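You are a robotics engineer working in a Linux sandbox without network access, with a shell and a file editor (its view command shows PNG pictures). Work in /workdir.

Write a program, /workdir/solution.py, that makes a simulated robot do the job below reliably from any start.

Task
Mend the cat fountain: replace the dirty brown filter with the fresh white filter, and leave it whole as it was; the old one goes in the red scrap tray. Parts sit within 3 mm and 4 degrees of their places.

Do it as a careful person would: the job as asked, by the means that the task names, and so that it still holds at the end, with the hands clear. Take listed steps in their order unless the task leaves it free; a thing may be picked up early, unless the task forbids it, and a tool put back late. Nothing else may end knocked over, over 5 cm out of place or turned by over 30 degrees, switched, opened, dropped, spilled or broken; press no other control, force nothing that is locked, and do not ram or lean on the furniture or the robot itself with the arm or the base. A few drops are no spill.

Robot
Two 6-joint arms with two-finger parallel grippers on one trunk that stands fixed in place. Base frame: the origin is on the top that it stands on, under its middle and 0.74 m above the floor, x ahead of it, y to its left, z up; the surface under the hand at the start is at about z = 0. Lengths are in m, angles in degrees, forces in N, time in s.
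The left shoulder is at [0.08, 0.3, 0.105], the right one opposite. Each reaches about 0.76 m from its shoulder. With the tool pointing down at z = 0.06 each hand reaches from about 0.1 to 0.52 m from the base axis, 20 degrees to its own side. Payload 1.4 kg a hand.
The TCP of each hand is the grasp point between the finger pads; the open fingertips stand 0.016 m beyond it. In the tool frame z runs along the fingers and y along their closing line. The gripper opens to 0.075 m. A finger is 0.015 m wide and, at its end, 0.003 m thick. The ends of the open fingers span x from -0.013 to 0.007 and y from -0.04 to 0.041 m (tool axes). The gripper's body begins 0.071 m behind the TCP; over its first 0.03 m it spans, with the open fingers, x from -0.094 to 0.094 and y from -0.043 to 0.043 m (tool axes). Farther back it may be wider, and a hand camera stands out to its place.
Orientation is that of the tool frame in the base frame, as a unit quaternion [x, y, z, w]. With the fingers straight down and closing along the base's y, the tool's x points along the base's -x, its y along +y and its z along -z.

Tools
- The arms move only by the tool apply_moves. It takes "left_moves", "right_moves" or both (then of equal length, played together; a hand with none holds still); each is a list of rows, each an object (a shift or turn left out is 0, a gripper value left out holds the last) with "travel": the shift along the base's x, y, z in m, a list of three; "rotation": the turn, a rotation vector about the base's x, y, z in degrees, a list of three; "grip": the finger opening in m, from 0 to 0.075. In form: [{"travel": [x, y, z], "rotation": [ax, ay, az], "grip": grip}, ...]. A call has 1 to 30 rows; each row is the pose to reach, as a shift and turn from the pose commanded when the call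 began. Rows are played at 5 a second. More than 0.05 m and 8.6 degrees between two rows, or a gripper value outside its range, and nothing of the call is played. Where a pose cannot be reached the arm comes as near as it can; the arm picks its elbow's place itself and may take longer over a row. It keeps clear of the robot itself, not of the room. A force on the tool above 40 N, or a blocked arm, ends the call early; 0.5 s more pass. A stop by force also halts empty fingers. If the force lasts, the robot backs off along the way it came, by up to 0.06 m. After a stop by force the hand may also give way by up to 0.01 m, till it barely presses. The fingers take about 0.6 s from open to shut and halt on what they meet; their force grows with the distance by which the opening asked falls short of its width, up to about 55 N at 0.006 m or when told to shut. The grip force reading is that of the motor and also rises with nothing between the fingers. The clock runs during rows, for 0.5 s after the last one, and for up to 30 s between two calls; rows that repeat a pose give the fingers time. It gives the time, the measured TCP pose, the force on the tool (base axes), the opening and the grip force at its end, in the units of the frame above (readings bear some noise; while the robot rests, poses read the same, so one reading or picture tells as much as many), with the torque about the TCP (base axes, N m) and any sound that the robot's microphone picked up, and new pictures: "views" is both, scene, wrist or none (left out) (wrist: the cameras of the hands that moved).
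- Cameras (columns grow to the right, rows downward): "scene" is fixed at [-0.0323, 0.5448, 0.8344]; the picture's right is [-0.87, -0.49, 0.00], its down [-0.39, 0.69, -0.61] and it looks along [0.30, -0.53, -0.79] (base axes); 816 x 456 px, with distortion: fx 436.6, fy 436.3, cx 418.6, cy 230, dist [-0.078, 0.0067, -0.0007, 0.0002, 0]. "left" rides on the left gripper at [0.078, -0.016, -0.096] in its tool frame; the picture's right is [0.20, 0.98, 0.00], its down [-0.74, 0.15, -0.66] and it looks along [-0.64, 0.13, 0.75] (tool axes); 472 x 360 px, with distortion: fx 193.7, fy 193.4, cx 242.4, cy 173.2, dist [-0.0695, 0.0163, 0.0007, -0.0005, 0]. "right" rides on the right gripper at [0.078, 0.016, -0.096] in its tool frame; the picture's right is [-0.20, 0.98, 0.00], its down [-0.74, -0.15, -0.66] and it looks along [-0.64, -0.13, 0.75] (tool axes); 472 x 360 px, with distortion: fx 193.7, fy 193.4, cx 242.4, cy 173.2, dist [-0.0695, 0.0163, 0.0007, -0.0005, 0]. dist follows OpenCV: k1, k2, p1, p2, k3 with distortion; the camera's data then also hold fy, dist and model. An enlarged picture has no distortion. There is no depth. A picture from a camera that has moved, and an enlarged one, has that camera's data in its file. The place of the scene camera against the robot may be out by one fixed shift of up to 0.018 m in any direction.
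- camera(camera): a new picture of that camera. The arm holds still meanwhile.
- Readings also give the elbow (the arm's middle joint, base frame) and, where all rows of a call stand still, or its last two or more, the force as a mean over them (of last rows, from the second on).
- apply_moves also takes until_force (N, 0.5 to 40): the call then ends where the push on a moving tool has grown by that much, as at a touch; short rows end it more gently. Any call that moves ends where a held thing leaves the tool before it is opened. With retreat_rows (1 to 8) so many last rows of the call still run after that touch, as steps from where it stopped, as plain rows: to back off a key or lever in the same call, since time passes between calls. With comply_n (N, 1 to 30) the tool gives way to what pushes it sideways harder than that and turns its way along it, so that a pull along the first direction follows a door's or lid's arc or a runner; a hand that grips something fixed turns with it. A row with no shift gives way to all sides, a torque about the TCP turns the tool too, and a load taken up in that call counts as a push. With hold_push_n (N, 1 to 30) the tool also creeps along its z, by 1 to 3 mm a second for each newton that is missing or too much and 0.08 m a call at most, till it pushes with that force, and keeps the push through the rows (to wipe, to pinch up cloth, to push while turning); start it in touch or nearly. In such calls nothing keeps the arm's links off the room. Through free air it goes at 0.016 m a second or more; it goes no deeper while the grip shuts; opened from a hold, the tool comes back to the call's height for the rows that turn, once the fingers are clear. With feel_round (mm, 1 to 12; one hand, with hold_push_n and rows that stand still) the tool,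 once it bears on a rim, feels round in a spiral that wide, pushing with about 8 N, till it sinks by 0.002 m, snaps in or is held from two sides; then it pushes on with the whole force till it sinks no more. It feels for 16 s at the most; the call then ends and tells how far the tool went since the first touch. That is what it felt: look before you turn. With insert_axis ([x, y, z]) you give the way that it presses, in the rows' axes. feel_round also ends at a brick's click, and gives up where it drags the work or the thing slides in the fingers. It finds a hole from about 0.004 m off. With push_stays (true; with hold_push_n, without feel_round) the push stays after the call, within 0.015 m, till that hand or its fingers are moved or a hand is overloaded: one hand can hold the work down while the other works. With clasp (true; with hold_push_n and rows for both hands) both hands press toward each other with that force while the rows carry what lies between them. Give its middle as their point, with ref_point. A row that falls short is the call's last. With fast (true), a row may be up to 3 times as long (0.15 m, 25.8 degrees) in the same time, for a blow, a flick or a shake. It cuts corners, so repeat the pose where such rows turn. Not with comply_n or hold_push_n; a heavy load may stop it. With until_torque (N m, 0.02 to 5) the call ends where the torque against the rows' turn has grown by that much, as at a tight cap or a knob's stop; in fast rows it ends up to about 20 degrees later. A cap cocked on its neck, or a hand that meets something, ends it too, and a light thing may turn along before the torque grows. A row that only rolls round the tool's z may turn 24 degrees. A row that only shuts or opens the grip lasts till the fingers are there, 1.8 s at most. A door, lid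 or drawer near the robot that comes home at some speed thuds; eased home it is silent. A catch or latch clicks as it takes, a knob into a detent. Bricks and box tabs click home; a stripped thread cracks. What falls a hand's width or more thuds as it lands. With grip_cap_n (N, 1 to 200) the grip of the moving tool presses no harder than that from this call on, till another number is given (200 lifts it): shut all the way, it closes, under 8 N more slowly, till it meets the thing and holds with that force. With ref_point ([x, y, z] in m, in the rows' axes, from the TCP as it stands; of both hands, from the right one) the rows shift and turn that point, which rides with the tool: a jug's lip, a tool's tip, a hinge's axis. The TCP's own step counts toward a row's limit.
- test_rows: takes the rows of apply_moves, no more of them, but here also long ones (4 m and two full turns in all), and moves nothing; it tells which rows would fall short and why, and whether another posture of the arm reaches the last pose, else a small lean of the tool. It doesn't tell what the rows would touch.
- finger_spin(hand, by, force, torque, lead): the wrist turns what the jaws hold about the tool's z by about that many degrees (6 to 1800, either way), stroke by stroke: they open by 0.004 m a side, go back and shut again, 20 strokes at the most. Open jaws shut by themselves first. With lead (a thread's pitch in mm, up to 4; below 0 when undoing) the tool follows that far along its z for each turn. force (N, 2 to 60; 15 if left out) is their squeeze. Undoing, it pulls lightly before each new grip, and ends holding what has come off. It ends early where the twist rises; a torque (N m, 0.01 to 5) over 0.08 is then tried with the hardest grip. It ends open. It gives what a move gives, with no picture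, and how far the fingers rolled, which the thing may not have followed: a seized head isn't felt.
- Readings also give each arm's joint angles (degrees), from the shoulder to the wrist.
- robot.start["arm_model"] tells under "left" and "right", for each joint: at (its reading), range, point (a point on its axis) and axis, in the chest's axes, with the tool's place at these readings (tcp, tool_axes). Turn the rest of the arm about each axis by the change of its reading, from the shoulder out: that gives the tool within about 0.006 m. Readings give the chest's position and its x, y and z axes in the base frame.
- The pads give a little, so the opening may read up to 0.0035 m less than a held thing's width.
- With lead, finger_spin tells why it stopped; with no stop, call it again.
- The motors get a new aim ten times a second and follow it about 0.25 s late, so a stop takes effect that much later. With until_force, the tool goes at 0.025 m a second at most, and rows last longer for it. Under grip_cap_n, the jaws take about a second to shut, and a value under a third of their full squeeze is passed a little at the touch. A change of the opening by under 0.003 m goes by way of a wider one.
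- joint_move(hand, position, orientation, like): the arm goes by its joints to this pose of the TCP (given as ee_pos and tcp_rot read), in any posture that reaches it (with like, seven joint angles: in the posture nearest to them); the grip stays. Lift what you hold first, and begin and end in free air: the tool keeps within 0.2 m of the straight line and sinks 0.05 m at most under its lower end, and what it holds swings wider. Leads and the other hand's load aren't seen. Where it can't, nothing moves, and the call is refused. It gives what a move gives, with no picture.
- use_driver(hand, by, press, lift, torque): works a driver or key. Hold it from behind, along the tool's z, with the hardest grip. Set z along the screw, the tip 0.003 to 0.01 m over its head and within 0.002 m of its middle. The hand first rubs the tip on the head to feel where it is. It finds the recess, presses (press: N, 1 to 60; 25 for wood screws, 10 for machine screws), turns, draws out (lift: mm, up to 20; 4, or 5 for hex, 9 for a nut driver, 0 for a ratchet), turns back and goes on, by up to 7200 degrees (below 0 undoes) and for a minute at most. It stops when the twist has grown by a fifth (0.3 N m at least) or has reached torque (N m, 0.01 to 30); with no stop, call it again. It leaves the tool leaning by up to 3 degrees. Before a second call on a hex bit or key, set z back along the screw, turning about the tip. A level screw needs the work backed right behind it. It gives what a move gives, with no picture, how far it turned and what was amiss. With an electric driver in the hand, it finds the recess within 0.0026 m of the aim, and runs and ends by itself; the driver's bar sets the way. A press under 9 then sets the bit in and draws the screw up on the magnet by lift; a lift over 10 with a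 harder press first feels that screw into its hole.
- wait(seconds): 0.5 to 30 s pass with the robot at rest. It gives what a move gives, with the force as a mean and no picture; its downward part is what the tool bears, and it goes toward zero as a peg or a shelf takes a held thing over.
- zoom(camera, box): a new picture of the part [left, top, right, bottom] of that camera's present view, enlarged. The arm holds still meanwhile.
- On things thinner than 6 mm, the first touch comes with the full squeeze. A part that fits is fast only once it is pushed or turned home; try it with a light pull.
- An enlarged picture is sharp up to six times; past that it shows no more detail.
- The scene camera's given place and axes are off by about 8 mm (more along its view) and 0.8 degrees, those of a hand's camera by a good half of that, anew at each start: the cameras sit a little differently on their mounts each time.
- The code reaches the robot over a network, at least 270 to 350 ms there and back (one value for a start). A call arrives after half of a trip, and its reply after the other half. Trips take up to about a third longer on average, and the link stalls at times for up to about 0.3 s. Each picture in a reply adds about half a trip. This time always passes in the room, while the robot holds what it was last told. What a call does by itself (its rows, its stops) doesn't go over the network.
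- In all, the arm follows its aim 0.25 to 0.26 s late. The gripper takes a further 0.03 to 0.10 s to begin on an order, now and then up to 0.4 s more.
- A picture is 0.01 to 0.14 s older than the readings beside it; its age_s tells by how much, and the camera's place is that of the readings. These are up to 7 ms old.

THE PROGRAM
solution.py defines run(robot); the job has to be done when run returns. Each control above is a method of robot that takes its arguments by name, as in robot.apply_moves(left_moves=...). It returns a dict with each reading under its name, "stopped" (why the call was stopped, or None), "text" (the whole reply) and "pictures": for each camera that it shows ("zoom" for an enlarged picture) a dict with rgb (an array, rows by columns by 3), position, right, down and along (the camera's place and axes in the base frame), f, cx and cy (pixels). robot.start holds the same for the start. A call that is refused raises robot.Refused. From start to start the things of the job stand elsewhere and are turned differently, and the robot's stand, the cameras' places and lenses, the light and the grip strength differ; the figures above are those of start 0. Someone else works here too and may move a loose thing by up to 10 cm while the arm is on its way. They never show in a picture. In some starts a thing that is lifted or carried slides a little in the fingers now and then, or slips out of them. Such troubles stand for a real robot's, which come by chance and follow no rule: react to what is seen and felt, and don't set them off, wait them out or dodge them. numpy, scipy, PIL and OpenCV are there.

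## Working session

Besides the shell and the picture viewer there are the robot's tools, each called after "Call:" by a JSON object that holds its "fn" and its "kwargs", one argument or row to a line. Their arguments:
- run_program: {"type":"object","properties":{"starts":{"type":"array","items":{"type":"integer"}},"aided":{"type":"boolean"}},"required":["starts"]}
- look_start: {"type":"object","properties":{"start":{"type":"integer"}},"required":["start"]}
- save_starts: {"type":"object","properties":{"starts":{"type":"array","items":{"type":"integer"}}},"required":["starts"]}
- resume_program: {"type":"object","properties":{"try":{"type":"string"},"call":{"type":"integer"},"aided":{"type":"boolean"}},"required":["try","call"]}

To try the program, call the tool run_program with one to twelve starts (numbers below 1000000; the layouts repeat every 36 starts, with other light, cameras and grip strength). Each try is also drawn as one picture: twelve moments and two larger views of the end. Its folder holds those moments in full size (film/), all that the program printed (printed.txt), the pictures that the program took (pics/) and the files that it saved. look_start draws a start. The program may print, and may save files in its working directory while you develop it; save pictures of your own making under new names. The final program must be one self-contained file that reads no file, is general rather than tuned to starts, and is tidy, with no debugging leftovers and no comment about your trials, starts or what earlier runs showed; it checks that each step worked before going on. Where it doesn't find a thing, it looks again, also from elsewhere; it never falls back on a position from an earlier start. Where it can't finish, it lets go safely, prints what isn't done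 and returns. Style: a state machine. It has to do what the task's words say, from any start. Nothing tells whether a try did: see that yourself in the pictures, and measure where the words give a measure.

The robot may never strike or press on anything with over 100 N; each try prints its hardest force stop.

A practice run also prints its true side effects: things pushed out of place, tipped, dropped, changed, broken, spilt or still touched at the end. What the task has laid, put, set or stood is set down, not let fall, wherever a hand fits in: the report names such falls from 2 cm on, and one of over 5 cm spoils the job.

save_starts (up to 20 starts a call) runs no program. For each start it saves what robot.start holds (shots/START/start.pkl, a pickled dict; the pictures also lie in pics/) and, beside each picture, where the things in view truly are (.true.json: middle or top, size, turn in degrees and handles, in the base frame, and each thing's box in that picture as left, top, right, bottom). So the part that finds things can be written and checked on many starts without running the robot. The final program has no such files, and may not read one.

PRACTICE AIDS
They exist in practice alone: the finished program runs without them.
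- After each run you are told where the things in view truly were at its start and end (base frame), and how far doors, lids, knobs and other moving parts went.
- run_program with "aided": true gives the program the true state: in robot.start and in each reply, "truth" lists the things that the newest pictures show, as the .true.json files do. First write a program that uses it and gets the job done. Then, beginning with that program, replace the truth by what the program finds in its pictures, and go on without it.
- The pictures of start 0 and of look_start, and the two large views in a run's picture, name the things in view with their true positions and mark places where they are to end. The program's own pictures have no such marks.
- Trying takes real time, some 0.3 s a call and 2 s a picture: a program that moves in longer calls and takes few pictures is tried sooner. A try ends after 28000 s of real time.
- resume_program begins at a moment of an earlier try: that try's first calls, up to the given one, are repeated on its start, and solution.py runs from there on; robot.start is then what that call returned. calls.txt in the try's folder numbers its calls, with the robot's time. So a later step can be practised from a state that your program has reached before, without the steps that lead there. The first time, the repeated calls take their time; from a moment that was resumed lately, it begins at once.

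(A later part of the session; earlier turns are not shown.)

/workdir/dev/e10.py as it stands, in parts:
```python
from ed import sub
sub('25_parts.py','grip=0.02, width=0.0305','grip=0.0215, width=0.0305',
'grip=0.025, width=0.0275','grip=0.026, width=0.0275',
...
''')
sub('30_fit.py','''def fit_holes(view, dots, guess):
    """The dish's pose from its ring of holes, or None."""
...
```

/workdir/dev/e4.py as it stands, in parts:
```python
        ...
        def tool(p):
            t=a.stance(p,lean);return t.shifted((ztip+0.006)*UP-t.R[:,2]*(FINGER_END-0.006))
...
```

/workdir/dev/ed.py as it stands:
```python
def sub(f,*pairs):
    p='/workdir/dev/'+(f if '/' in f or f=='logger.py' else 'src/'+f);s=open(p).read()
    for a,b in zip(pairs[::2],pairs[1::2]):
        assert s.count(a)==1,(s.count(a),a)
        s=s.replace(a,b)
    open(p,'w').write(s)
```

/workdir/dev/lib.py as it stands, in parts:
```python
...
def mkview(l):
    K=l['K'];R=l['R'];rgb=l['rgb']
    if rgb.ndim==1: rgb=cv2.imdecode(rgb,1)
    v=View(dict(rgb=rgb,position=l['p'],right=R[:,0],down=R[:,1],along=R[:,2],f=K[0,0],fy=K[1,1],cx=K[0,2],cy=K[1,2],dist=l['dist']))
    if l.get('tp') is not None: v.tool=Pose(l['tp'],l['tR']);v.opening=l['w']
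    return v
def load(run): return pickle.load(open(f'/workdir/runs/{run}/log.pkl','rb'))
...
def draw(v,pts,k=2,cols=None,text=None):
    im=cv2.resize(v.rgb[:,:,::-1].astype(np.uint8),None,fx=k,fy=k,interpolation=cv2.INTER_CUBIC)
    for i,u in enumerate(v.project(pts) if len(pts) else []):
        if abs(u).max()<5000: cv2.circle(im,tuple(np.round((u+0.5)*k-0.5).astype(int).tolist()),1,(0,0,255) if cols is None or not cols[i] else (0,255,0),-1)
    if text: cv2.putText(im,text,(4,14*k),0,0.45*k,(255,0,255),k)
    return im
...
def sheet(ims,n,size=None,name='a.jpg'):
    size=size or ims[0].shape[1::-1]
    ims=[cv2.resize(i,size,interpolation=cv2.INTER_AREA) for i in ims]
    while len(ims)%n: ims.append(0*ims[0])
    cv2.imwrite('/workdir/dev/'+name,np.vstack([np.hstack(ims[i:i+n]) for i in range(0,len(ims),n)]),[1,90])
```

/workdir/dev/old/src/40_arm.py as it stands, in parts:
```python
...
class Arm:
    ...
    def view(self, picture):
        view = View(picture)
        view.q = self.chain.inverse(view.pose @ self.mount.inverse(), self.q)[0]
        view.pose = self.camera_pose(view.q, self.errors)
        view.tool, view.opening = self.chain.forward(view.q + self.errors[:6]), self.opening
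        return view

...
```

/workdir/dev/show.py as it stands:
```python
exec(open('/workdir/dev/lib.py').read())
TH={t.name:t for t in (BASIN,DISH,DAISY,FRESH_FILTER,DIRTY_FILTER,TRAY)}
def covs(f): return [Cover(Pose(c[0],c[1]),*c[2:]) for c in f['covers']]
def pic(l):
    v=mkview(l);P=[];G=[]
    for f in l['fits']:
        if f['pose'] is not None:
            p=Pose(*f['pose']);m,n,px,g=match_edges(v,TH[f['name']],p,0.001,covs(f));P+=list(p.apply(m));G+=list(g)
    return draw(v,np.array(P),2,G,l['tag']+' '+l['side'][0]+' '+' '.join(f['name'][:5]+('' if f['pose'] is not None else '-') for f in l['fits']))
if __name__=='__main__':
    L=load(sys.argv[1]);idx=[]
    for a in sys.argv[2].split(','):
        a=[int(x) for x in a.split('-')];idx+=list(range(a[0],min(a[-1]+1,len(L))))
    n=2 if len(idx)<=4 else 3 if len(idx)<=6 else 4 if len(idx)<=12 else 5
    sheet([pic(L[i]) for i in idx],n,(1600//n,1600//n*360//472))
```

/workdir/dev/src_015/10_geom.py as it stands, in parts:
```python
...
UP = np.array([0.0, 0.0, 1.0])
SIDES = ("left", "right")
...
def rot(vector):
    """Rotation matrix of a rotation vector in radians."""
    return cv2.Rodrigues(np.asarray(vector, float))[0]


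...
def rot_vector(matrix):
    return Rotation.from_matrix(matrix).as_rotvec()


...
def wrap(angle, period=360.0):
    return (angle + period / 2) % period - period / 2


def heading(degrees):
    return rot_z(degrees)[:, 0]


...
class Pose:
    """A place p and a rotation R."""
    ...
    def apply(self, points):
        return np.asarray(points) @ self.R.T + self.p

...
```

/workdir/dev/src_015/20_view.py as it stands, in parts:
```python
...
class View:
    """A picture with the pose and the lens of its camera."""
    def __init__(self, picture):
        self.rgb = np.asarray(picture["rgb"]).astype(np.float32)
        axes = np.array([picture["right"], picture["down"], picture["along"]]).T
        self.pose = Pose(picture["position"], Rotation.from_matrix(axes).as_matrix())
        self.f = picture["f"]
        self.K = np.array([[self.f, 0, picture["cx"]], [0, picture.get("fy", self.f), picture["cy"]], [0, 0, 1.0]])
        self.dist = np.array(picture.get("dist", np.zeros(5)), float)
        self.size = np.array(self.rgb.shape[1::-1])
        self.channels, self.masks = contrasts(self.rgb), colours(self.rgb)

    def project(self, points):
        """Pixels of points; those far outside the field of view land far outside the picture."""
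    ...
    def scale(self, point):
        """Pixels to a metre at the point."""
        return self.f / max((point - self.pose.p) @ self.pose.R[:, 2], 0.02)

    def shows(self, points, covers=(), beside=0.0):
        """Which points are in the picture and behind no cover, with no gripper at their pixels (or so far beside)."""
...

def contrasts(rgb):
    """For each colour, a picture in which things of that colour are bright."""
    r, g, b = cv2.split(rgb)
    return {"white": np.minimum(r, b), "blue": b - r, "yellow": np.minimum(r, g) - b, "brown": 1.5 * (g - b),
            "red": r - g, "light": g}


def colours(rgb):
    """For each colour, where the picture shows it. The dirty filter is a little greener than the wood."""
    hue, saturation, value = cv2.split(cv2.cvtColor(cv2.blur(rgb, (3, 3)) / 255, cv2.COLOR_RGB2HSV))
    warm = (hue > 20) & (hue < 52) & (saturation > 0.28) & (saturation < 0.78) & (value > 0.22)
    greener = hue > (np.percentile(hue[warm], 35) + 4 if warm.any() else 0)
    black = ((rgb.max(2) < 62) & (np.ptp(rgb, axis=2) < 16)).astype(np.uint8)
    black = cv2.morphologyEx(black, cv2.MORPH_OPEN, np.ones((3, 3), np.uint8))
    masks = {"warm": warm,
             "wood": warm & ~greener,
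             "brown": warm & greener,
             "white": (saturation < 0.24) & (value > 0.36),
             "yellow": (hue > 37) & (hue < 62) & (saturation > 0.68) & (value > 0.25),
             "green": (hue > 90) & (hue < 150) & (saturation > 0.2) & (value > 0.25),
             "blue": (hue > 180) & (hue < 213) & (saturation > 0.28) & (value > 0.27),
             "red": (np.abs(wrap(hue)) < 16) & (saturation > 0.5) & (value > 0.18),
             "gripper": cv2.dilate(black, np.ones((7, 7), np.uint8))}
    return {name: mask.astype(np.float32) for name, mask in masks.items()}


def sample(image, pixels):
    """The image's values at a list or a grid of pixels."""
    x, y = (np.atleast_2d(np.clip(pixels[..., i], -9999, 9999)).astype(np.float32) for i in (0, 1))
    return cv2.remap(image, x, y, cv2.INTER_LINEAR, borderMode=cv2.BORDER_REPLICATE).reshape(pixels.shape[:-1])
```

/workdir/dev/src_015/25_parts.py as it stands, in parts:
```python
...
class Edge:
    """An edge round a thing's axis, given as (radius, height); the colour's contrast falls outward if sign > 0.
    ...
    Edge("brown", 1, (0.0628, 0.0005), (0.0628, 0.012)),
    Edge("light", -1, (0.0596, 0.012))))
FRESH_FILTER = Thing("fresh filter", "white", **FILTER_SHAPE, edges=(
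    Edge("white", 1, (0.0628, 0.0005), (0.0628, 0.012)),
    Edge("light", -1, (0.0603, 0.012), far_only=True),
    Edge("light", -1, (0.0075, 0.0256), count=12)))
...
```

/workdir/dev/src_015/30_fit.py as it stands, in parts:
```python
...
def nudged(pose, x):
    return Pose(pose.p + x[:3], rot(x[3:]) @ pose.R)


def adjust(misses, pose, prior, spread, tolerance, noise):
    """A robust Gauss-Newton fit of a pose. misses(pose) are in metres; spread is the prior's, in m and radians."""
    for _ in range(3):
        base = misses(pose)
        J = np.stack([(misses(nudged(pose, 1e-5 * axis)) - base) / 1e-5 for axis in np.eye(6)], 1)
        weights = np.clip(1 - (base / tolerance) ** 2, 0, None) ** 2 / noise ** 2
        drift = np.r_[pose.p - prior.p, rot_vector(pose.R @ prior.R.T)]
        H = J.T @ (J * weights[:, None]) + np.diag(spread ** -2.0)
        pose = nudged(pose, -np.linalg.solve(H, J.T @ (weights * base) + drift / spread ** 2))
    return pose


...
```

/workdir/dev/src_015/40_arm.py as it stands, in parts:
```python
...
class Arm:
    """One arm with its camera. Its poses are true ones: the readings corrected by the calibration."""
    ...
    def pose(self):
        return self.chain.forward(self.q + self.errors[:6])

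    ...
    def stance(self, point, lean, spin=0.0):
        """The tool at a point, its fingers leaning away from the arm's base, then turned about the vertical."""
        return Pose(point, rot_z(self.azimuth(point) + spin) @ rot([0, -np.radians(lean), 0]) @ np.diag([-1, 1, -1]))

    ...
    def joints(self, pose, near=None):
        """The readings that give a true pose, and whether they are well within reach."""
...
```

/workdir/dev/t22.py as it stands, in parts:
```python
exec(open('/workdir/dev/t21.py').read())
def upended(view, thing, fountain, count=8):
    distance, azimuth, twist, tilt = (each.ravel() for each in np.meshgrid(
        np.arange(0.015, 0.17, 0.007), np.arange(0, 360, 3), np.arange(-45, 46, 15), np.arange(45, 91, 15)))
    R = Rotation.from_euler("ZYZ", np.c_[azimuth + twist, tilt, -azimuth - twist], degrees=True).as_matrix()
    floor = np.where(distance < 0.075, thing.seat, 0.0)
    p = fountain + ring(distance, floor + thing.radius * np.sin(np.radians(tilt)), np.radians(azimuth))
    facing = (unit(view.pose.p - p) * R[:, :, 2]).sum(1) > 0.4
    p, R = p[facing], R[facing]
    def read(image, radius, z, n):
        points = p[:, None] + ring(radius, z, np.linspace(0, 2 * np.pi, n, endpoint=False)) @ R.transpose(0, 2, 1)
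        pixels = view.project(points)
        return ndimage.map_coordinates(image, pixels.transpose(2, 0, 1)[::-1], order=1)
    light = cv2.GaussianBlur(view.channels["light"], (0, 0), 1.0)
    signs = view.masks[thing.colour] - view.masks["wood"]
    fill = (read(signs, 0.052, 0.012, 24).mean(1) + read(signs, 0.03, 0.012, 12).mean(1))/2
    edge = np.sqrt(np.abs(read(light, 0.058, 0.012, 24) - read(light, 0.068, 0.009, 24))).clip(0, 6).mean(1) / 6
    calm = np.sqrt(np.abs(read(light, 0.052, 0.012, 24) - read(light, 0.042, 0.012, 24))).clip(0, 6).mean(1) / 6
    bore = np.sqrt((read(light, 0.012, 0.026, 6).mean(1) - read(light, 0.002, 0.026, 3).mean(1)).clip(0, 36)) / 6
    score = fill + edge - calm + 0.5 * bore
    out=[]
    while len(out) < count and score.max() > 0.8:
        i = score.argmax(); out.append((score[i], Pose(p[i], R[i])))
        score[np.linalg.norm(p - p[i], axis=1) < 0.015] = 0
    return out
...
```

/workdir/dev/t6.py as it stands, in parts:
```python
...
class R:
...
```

```bash
cd /workdir/dev; python3 - <<'P'
from ed import sub
s=open('src/20_view.py').read()
a=s.index('def contrasts(rgb):'); b=s.index('def sample(')
s=s[:a]+'''def colours(rgb):
    """For each colour, a picture in which things of that colour are bright, and a mask of where they are.
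    The dirty filter is a little greener than the wood."""
    r, g, b = cv2.split(rgb)
    hue, saturation, value = cv2.split(cv2.cvtColor(cv2.blur(rgb, (3, 3)) / 255, cv2.COLOR_RGB2HSV))
    warm = (hue > 20) & (hue < 52) & (saturation > 0.28) & (saturation < 0.78) & (value > 0.22)
    wood_hue = float(np.percentile(hue[warm], 35)) if warm.any() else 33.0
    channels = {"light": g, "white": np.minimum(r, b), "blue": b - r, "yellow": np.minimum(r, g) - b, "red": r - g,
                "brown": np.minimum(1.5 * (g - b), 40 + 4 * (g - b - wood_hue / 60 * (r - b)))}
    black = ((rgb.max(2) < 62) & (np.ptp(rgb, axis=2) < 16)).astype(np.uint8)
    black = cv2.morphologyEx(black, cv2.MORPH_OPEN, np.ones((3, 3), np.uint8))
    masks = {"warm": warm,
             "wood": warm & (hue <= wood_hue + 4),
             "brown": warm & (hue > wood_hue + 4),
             "white": (saturation < 0.24) & (value > 0.36),
             "yellow": (hue > 37) & (hue < 62) & (saturation > 0.68) & (value > 0.25),
             "green": (hue > 90) & (hue < 150) & (saturation > 0.2) & (value > 0.25),
             "blue": (hue > 180) & (hue < 213) & (saturation > 0.28) & (value > 0.27),
             "red": (np.abs(wrap(hue)) < 16) & (saturation > 0.5) & (value > 0.18),
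             "gripper": cv2.dilate(black, np.ones((7, 7), np.uint8))}
    return channels, {name: mask.astype(np.float32) for name, mask in masks.items()}


'''+s[b:]
s=s.replace("= contrasts(self.rgb), colours(self.rgb)","= colours(self.rgb)")
open('src/20_view.py','w').write(s)
s=open('t22.py').read()
a=s.index('    light = cv2.Gauss'); b=s.index('    out=[]')
s=s[:a]+'''    light, colour = (cv2.GaussianBlur(view.channels[name], (0, 0), 1.0) for name in ("light", thing.colour))
    rim, pad, beside = read(colour, 0.059, 0.012, 24), read(colour, 0.05, 0.012, 24), read(colour, 0.068, 0.009, 24)
    fill = read(view.masks["white" if thing is FRESH_FILTER else "warm"], 0.045, 0.012, 24).mean(1)
    edge = np.sqrt(np.abs(rim - beside).clip(0, 36)).mean(1) / 6
    calm = np.sqrt(np.abs(pad - read(colour, 0.041, 0.012, 24)).clip(0, 36)).mean(1) / 6
    bore = np.sqrt((read(light, 0.012, 0.026, 6) - read(light, 0.0, 0.026, 1)).clip(0, 36)).mean(1) / 6
    score = fill + edge - calm + BW * bore
'''+s[b:]
s=s.replace('score.max() > 0.8','score.max() > 1.4').replace("def upended","BW=float(sys.argv[1])\ndef upended")
open('t22.py','w').write(s)
P
python3 t22.py 0.7 | grep :
```

```text
start2 62  l 1.0 2.0 72 1.51:133 1.45:134 1.44:156 1.42:192 1.41:162 1.40:154
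start2 64  r 1.1 2.0 72 1.44:282 1.42:248 1.41:237 1.40:244 1.40:267
start2 66  l 1.0 2.3 72 2.11:2>1/71 1.97:9>1/71 1.91:8 1.79:9 1.76:13 1.75:40 1.66:23>1/71 1.65:31
start2 68  r 1.5 2.8 72 1.60:80 1.51:276 1.46:276 1.45:75 1.43:159 1.40:252 1.40:280
start9 59  r 0.7 2.2 59 1.84:14>6/57 1.59:36 1.57:22 1.56:17 1.53:31 1.46:27 1.45:30>6/57 1.43:68
start9 61  l 1.2 2.9 59 1.78:59 1.68:60 1.64:56 1.62:79 1.61:69 1.59:68 1.56:61 1.56:45
start9 63  r 1.3 2.0 59 1.45:267 1.43:291 1.41:249
start9 65  l 1.1 2.4 59 2.14:1>2/59 1.86:14 1.86:14>11/48 1.72:10 1.70:23 1.69:11 1.69:34>2/59 1.69:18>11/48
start9 67  r 0.9 2.2 59 1.49:244 1.46:235 1.45:273 1.42:283 1.41:253 1.41:289 1.40:252
start13 76  l 1.1 2.4 90 1.97:4 1.94:15 1.81:14>10/15 1.78:16 1.72:15 1.71:17 1.66:64 1.64:27
start13 78  r 1.2 2.7 90 1.71:21 1.63:41 1.56:60 1.51:16 1.49:40 1.49:80 1.45:77 1.43:36
start13 81  l 1.2 2.9 90 2.02:12 1.86:22 1.77:22 1.75:21 1.74:25 1.70:17 1.65:26 1.64:13
start13 83  r 1.2 2.2 90 1.53:243 1.48:287 1.43:298 1.41:290 1.41:276 1.41:291
start13 85  l 1.1 2.5 90 1.98:6>5/84 1.86:9 1.71:5 1.62:10 1.56:39 1.55:26 1.54:68 1.53:25
start13 87  r 1.3 2.5 90 1.50:267 1.49:269 1.48:257 1.46:280 1.45:275 1.43:268 1.43:290
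start14 71  r 0.8 5.6 70 1.82:100 1.79:74 1.77:90 1.77:21 1.75:100 1.75:66 1.72:66 1.72:103
start14 75  l 1.0 5.1 70 1.84:148 1.82:158 1.79:154 1.74:200 1.73:164 1.70:152 1.67:117 1.66:179
start14 79  l 0.8 1.3 70 1.45:192
start14 82  r 0.9 4.6 70 1.65:9 1.56:24 1.56:16 1.54:97 1.54:10 1.45:88 1.44:100 1.40:24
start14 87  l 1.4 5.4 70 1.83:184 1.77:181 1.76:181 1.73:182 1.71:139 1.66:155 1.65:188 1.65:164
start14 93  r 0.9 5.1 70 2.24:4>1/69 1.79:22 1.78:12 1.77:20 1.73:21 1.70:53 1.65:29 1.64:92
start12 85  l 0.8 1.8 77 1.49:150 1.45:117 1.44:149 1.43:141 1.42:130 1.40:158
start12 90  l 0.7 1.7 77 1.84:12 1.77:17 1.64:141 1.52:134 1.52:129 1.50:58 1.49:129 1.47:59
start12 96  r 1.3 1.5 77 1.40:206
```

```bash
cd /workdir/dev; python3 - <<'P'
from ed import sub
sub('30_fit.py','Pose(pose.p + x[:3], rot(x[3:]) @ pose.R)','Pose(pose.p + x[:3], pose.R @ rot(x[3:]))','rot_vector(pose.R @ prior.R.T)]','rot_vector(prior.R.T @ pose.R)]')
sub('25_parts.py','''    Edge("light", -1, (0.0596, 0.012))))''','''    Edge("light", -1, (0.0596, 0.012)),
    Edge("light", -1, (0.0075, 0.0256), count=12)))''')
P
python3 t22.py 0.7 | grep ">" ; cat > t25.py <<'P'
__name__='x';exec(open('/workdir/dev/t6.py').read())
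st=pickle.load(open('/workdir/shots/0/start.pkl','rb'));arms=[Arm(R(st),s) for s in SIDES]
a=arms[0]
print('least lean by r (cols) and z (rows); spin 0')
for z in (0.03,0.08,0.12,0.16,0.2,0.25,0.3):
    print(z,[next((l for l in range(-40,70,2) if a.joints(a.stance(a.base+r*heading(-30)+z*UP,l))[1]),None) for r in (0.2,0.25,0.3,0.35,0.4,0.45,0.5,0.55)])
print('greatest lean')
for z in (0.04,0.07,0.2):
    print(z,[next((l for l in range(90,0,-2) if a.joints(a.stance(a.base+r*heading(-30)+z*UP,l))[1]),None) for r in (0.2,0.25,0.3,0.35,0.4,0.45,0.5,0.55)])
P
python3 t25.py
```

```text
start2 66  l 1.0 2.7 72 2.11:2>1/71 1.97:9>1/71 1.91:8 1.79:9 1.76:13>1/71 1.75:40 1.66:23>1/71 1.65:31
start9 59  r 0.7 2.1 59 1.84:14>6/57 1.59:36 1.57:22 1.56:17 1.53:31 1.46:27 1.45:30>6/57 1.43:68
start9 65  l 1.2 2.9 59 2.14:1>2/59 1.86:14 1.86:14>2/59 1.72:10 1.70:23 1.69:11 1.69:34>1/59 1.69:18>11/48
start13 76  l 1.0 2.9 90 1.97:4>8/89 1.94:15 1.81:14 1.78:16>8/89 1.72:15 1.71:17 1.66:64 1.64:27
start13 81  l 1.2 2.9 90 2.02:12>10/89 1.86:22 1.77:22 1.75:21>12/81 1.74:25 1.70:17 1.65:26 1.64:13
start13 85  l 1.3 2.8 90 1.98:6>4/90 1.86:9 1.71:5 1.62:10 1.56:39 1.55:26 1.54:68 1.53:25
start14 93  r 1.1 5.4 70 2.24:4>1/69 1.79:22 1.78:12 1.77:20 1.73:21 1.70:53 1.65:29 1.64:92
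start12 90  l 1.1 3.0 77 1.84:12>2/76 1.77:17>1/76 1.64:141 1.52:134 1.52:129 1.50:58 1.49:129 1.47:59
least lean by r (cols) and z (rows); spin 0
0.03 [-38, -30, -22, -16, -8, 0, 10, 22]
0.08 [-24, -20, -14, -8, -2, 6, 16, 26]
0.12 [-12, -10, -6, -2, 4, 12, 20, 30]
0.16 [0, 0, 2, 6, 10, 16, 26, 36]
0.2 [12, 10, 12, 14, 18, 24, 32, 40]
0.25 [26, 22, 22, 24, 26, 32, 40, 48]
0.3 [36, 34, 32, 34, 36, 40, 48, 56]
greatest lean
0.04 [56, 60, 66, 80, 82, 86, 90, 90]
0.07 [66, 66, 72, 82, 88, 90, 90, 90]
0.2 [82, 90, 90, 90, 90, 90, 90, 90]
```

```bash
cd /workdir/dev; grep -n "daisy" ../runs/014_start25/log.txt | sed -n 12,40p | cut -c1-140; python3 show.py 014_start25 34-45
```

```text
68:   #33 r daisy: [234.  -35.6 137.7] tilt 0.2 yaw 14.6 d=[ 0.1 -0.  -0.4]  [true [230, -39] z 138 tilt 0 yaw -121.0]
69:CARRY ('daisy', 'aside')  call 98 t=141
72:LIFT ('daisy', 'aside')  call 99 t=149
73:  TROUBLE Trouble('the daisy slipped out of the fingers')
74:FIND ('daisy', 'aside')  call 99 t=149
76:   #34 r daisy: None guess [234.  -35.6 137.7]  [true [195, -341] z 12 tilt 180 yaw 173.0]
77:   #34 r daisy~: None guess [234.  -35.6 137.7]  [true [195, -341] z 12 tilt 180 yaw 173.0]
78:   #36 r daisy~: None guess [-16. 764.   0.]  [true [195, -341] z 12 tilt 180 yaw 173.0]
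79:   #37 r daisy~: None guess [ 296. -156.  112.]  [true [195, -341] z 12 tilt 180 yaw 173.0]
80:   #38 r daisy~: None guess [440.  76.   0.]  [true [195, -341] z 12 tilt 180 yaw 173.0]
81:   #39 r daisy~: None guess [ 472. -272.    0.]  [true [195, -341] z 12 tilt 180 yaw 173.0]
82:   #40 l daisy: None guess [234.  -35.6 137.7]  [true [195, -341] z 12 tilt 180 yaw 173.0]
83:   #40 l daisy~: None guess [234.  -35.6 137.7]  [true [195, -341] z 12 tilt 180 yaw 173.0]
84:   #42 l daisy~: None guess [324. -84.  90.]  [true [195, -341] z 12 tilt 180 yaw 173.0]
85:   #43 l daisy~: None guess [300. -56. 112.]  [true [195, -341] z 12 tilt 180 yaw 173.0]
86:   #44 l daisy~: None guess [ 108. -768.    0.]  [true [195, -341] z 12 tilt 180 yaw 173.0]
87:   #45 l daisy~: None guess [  56. -216.    0.]  [true [195, -341] z 12 tilt 180 yaw 173.0]
88:   #46 l daisy: None guess [234.  -35.6 137.7]  [true [195, -341] z 12 tilt 180 yaw 173.0]
89:   #46 l daisy~: None guess [234.  -35.6 137.7]  [true [195, -341] z 12 tilt 180 yaw 173.0]
90:   #48 l daisy~: None guess [328. 724.   0.]  [true [195, -341] z 12 tilt 180 yaw 173.0]
91:   #49 r daisy: None guess [234.  -35.6 137.7]  [true [195, -341] z 12 tilt 180 yaw 173.0]
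92:   #49 r daisy~: None guess [234.  -35.6 137.7]  [true [195, -341] z 12 tilt 180 yaw 173.0]
93:   #51 r daisy~: None guess [ 260. -296.    0.]  [true [195, -341] z 12 tilt 180 yaw 173.0]
94:   #52 r daisy~: None guess [ 468. -256.    0.]  [true [195, -341] z 12 tilt 180 yaw 173.0]
95:   #53 r daisy~: None guess [ 560. -172.    0.]  [true [195, -341] z 12 tilt 180 yaw 173.0]
96:   #54 l daisy: None guess [234.  -35.6 137.7]  [true [195, -341] z 12 tilt 180 yaw 173.0]
97:   #54 l daisy~: None guess [234.  -35.6 137.7]  [true [195, -341] z 12 tilt 180 yaw 173.0]
98:   #56 l daisy~: None guess [216.  20.   0.]  [true [195, -341] z 12 tilt 180 yaw 173.0]
99:   #57 l daisy~: None guess [168.  80.  90.]  [true [195, -341] z 12 tilt 180 yaw 173.0]
```

View /workdir/dev/a.jpg

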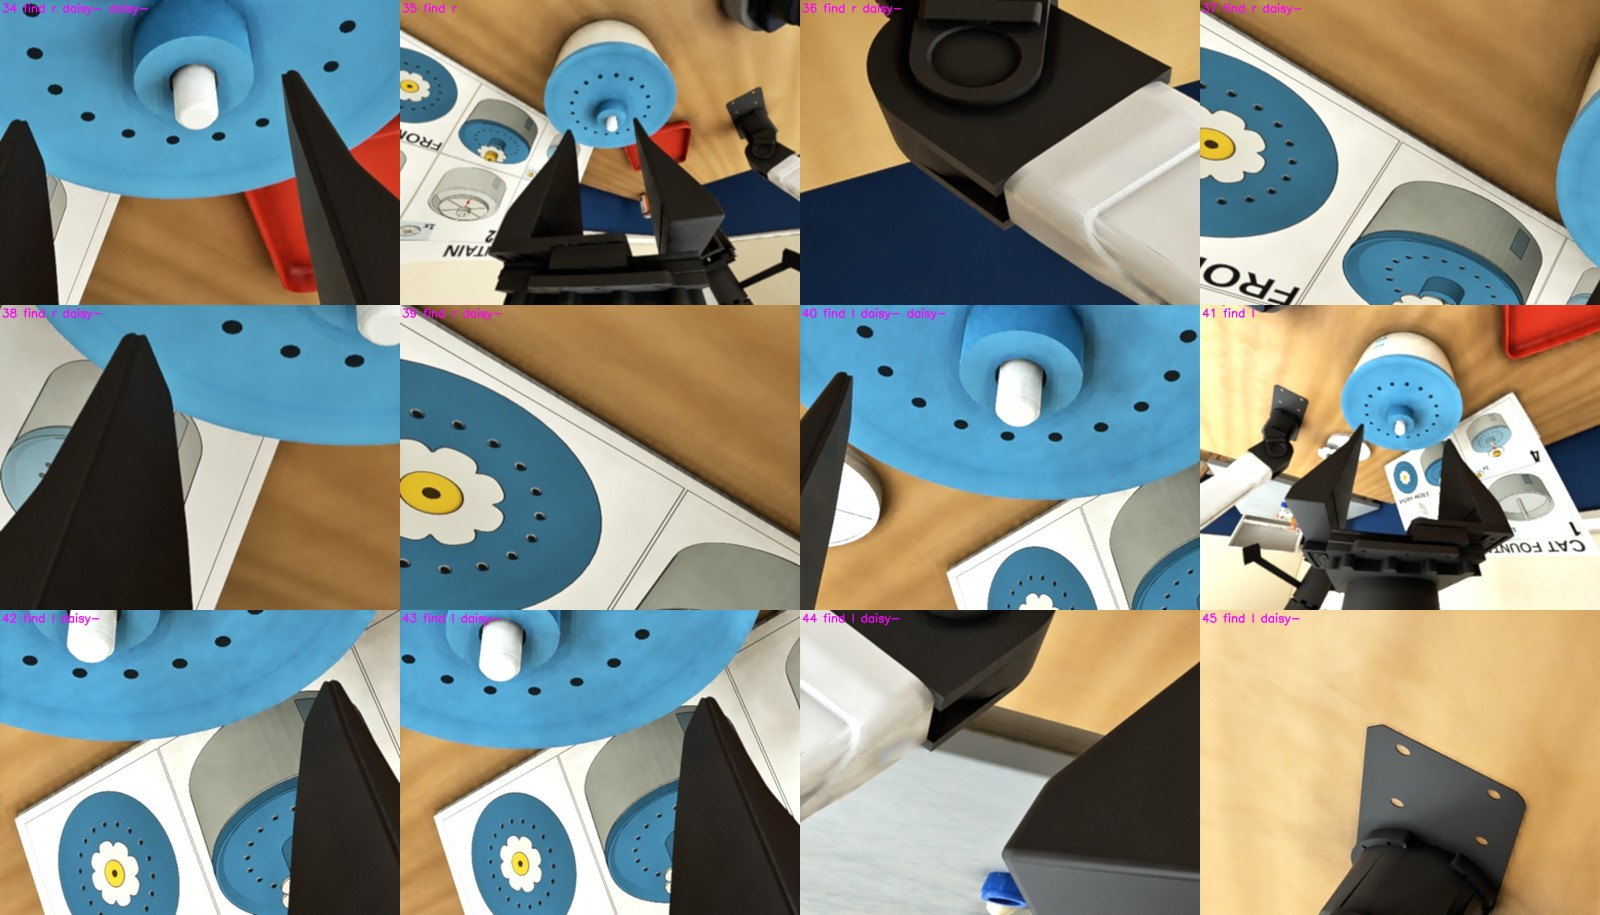

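```bash
cd /workdir/dev; python3 - <<'P'
__name__='x';exec(open('/workdir/dev/show.py').read())
L=load('014_start25');ims=[];c=np.array([0.197,-0.338,0.03])
for l in L[34:90]:
    v=mkview(l);u=v.project(c[None])[0]
    if v.shows(c[None])[0] and len(ims)<8 and v.scale(c)>600:
        h=int(v.scale(c)*0.09);im=cv2.getRectSubPix(v.rgb[:,:,::-1].astype(np.uint8),(2*h,2*h),tuple(map(float,u)))
        m=cv2.getRectSubPix((v.masks['green']*255).astype(np.uint8),(2*h,2*h),tuple(map(float,u)))
        ims+=[im];print(l['tag'],l['side'],v.scale(c),m.sum()/255)
sheet(ims,4,(300,300))
P
```

```text
59 find left 1989.016796800503 1949.0
82 find left 2350.203204740223 985.0
```

View /workdir/dev/a.jpg

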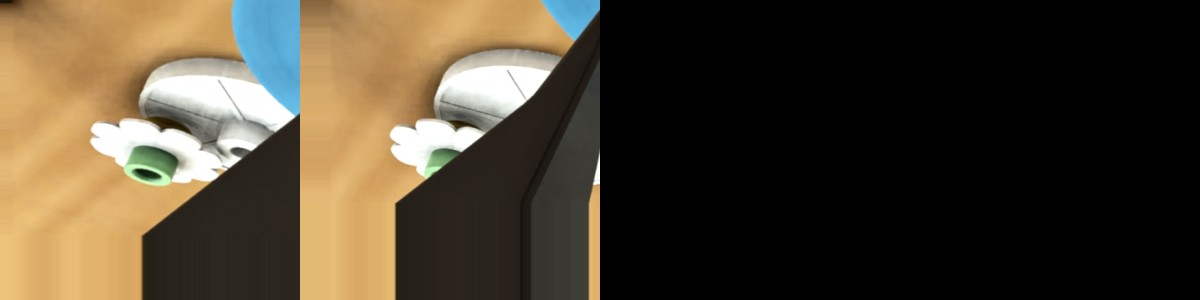

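```bash
cd /workdir/dev; python3 - <<'P'
__name__='x';exec(open('/workdir/dev/show.py').read())
ims=[]
def box(v,tool,im,k):
    for (x,y),col in (((0.094,0.043),(0,0,255)),((0.043,0.094),(0,255,0))):
        for z in (-0.071,-0.101):
            u=(v.project(tool.apply([[a*x,b*y,z] for a,b in ((1,1),(1,-1),(-1,-1),(-1,1))]))*k).astype(np.int32);cv2.polylines(im,[u],True,col,1)
st=pickle.load(open('/workdir/shots/0/start.pkl','rb'));v=View(st['pictures']['scene'])
im=draw(v,[],4)
for s in SIDES:
    t=Pose(st[s+'_ee_pos'],Rotation.from_quat(st[s+'_tcp_rot']).as_matrix());box(v,t,im,4)
    u=(v.project(t.apply([[0,0,-0.06]]))[0]*4).astype(int);h=330 if s=='left' else 200
    ims.append(cv2.getRectSubPix(im,(2*h,2*h),tuple(map(float,u))))
sheet(ims,2,(700,700))
P
```

```text
(no output)
```

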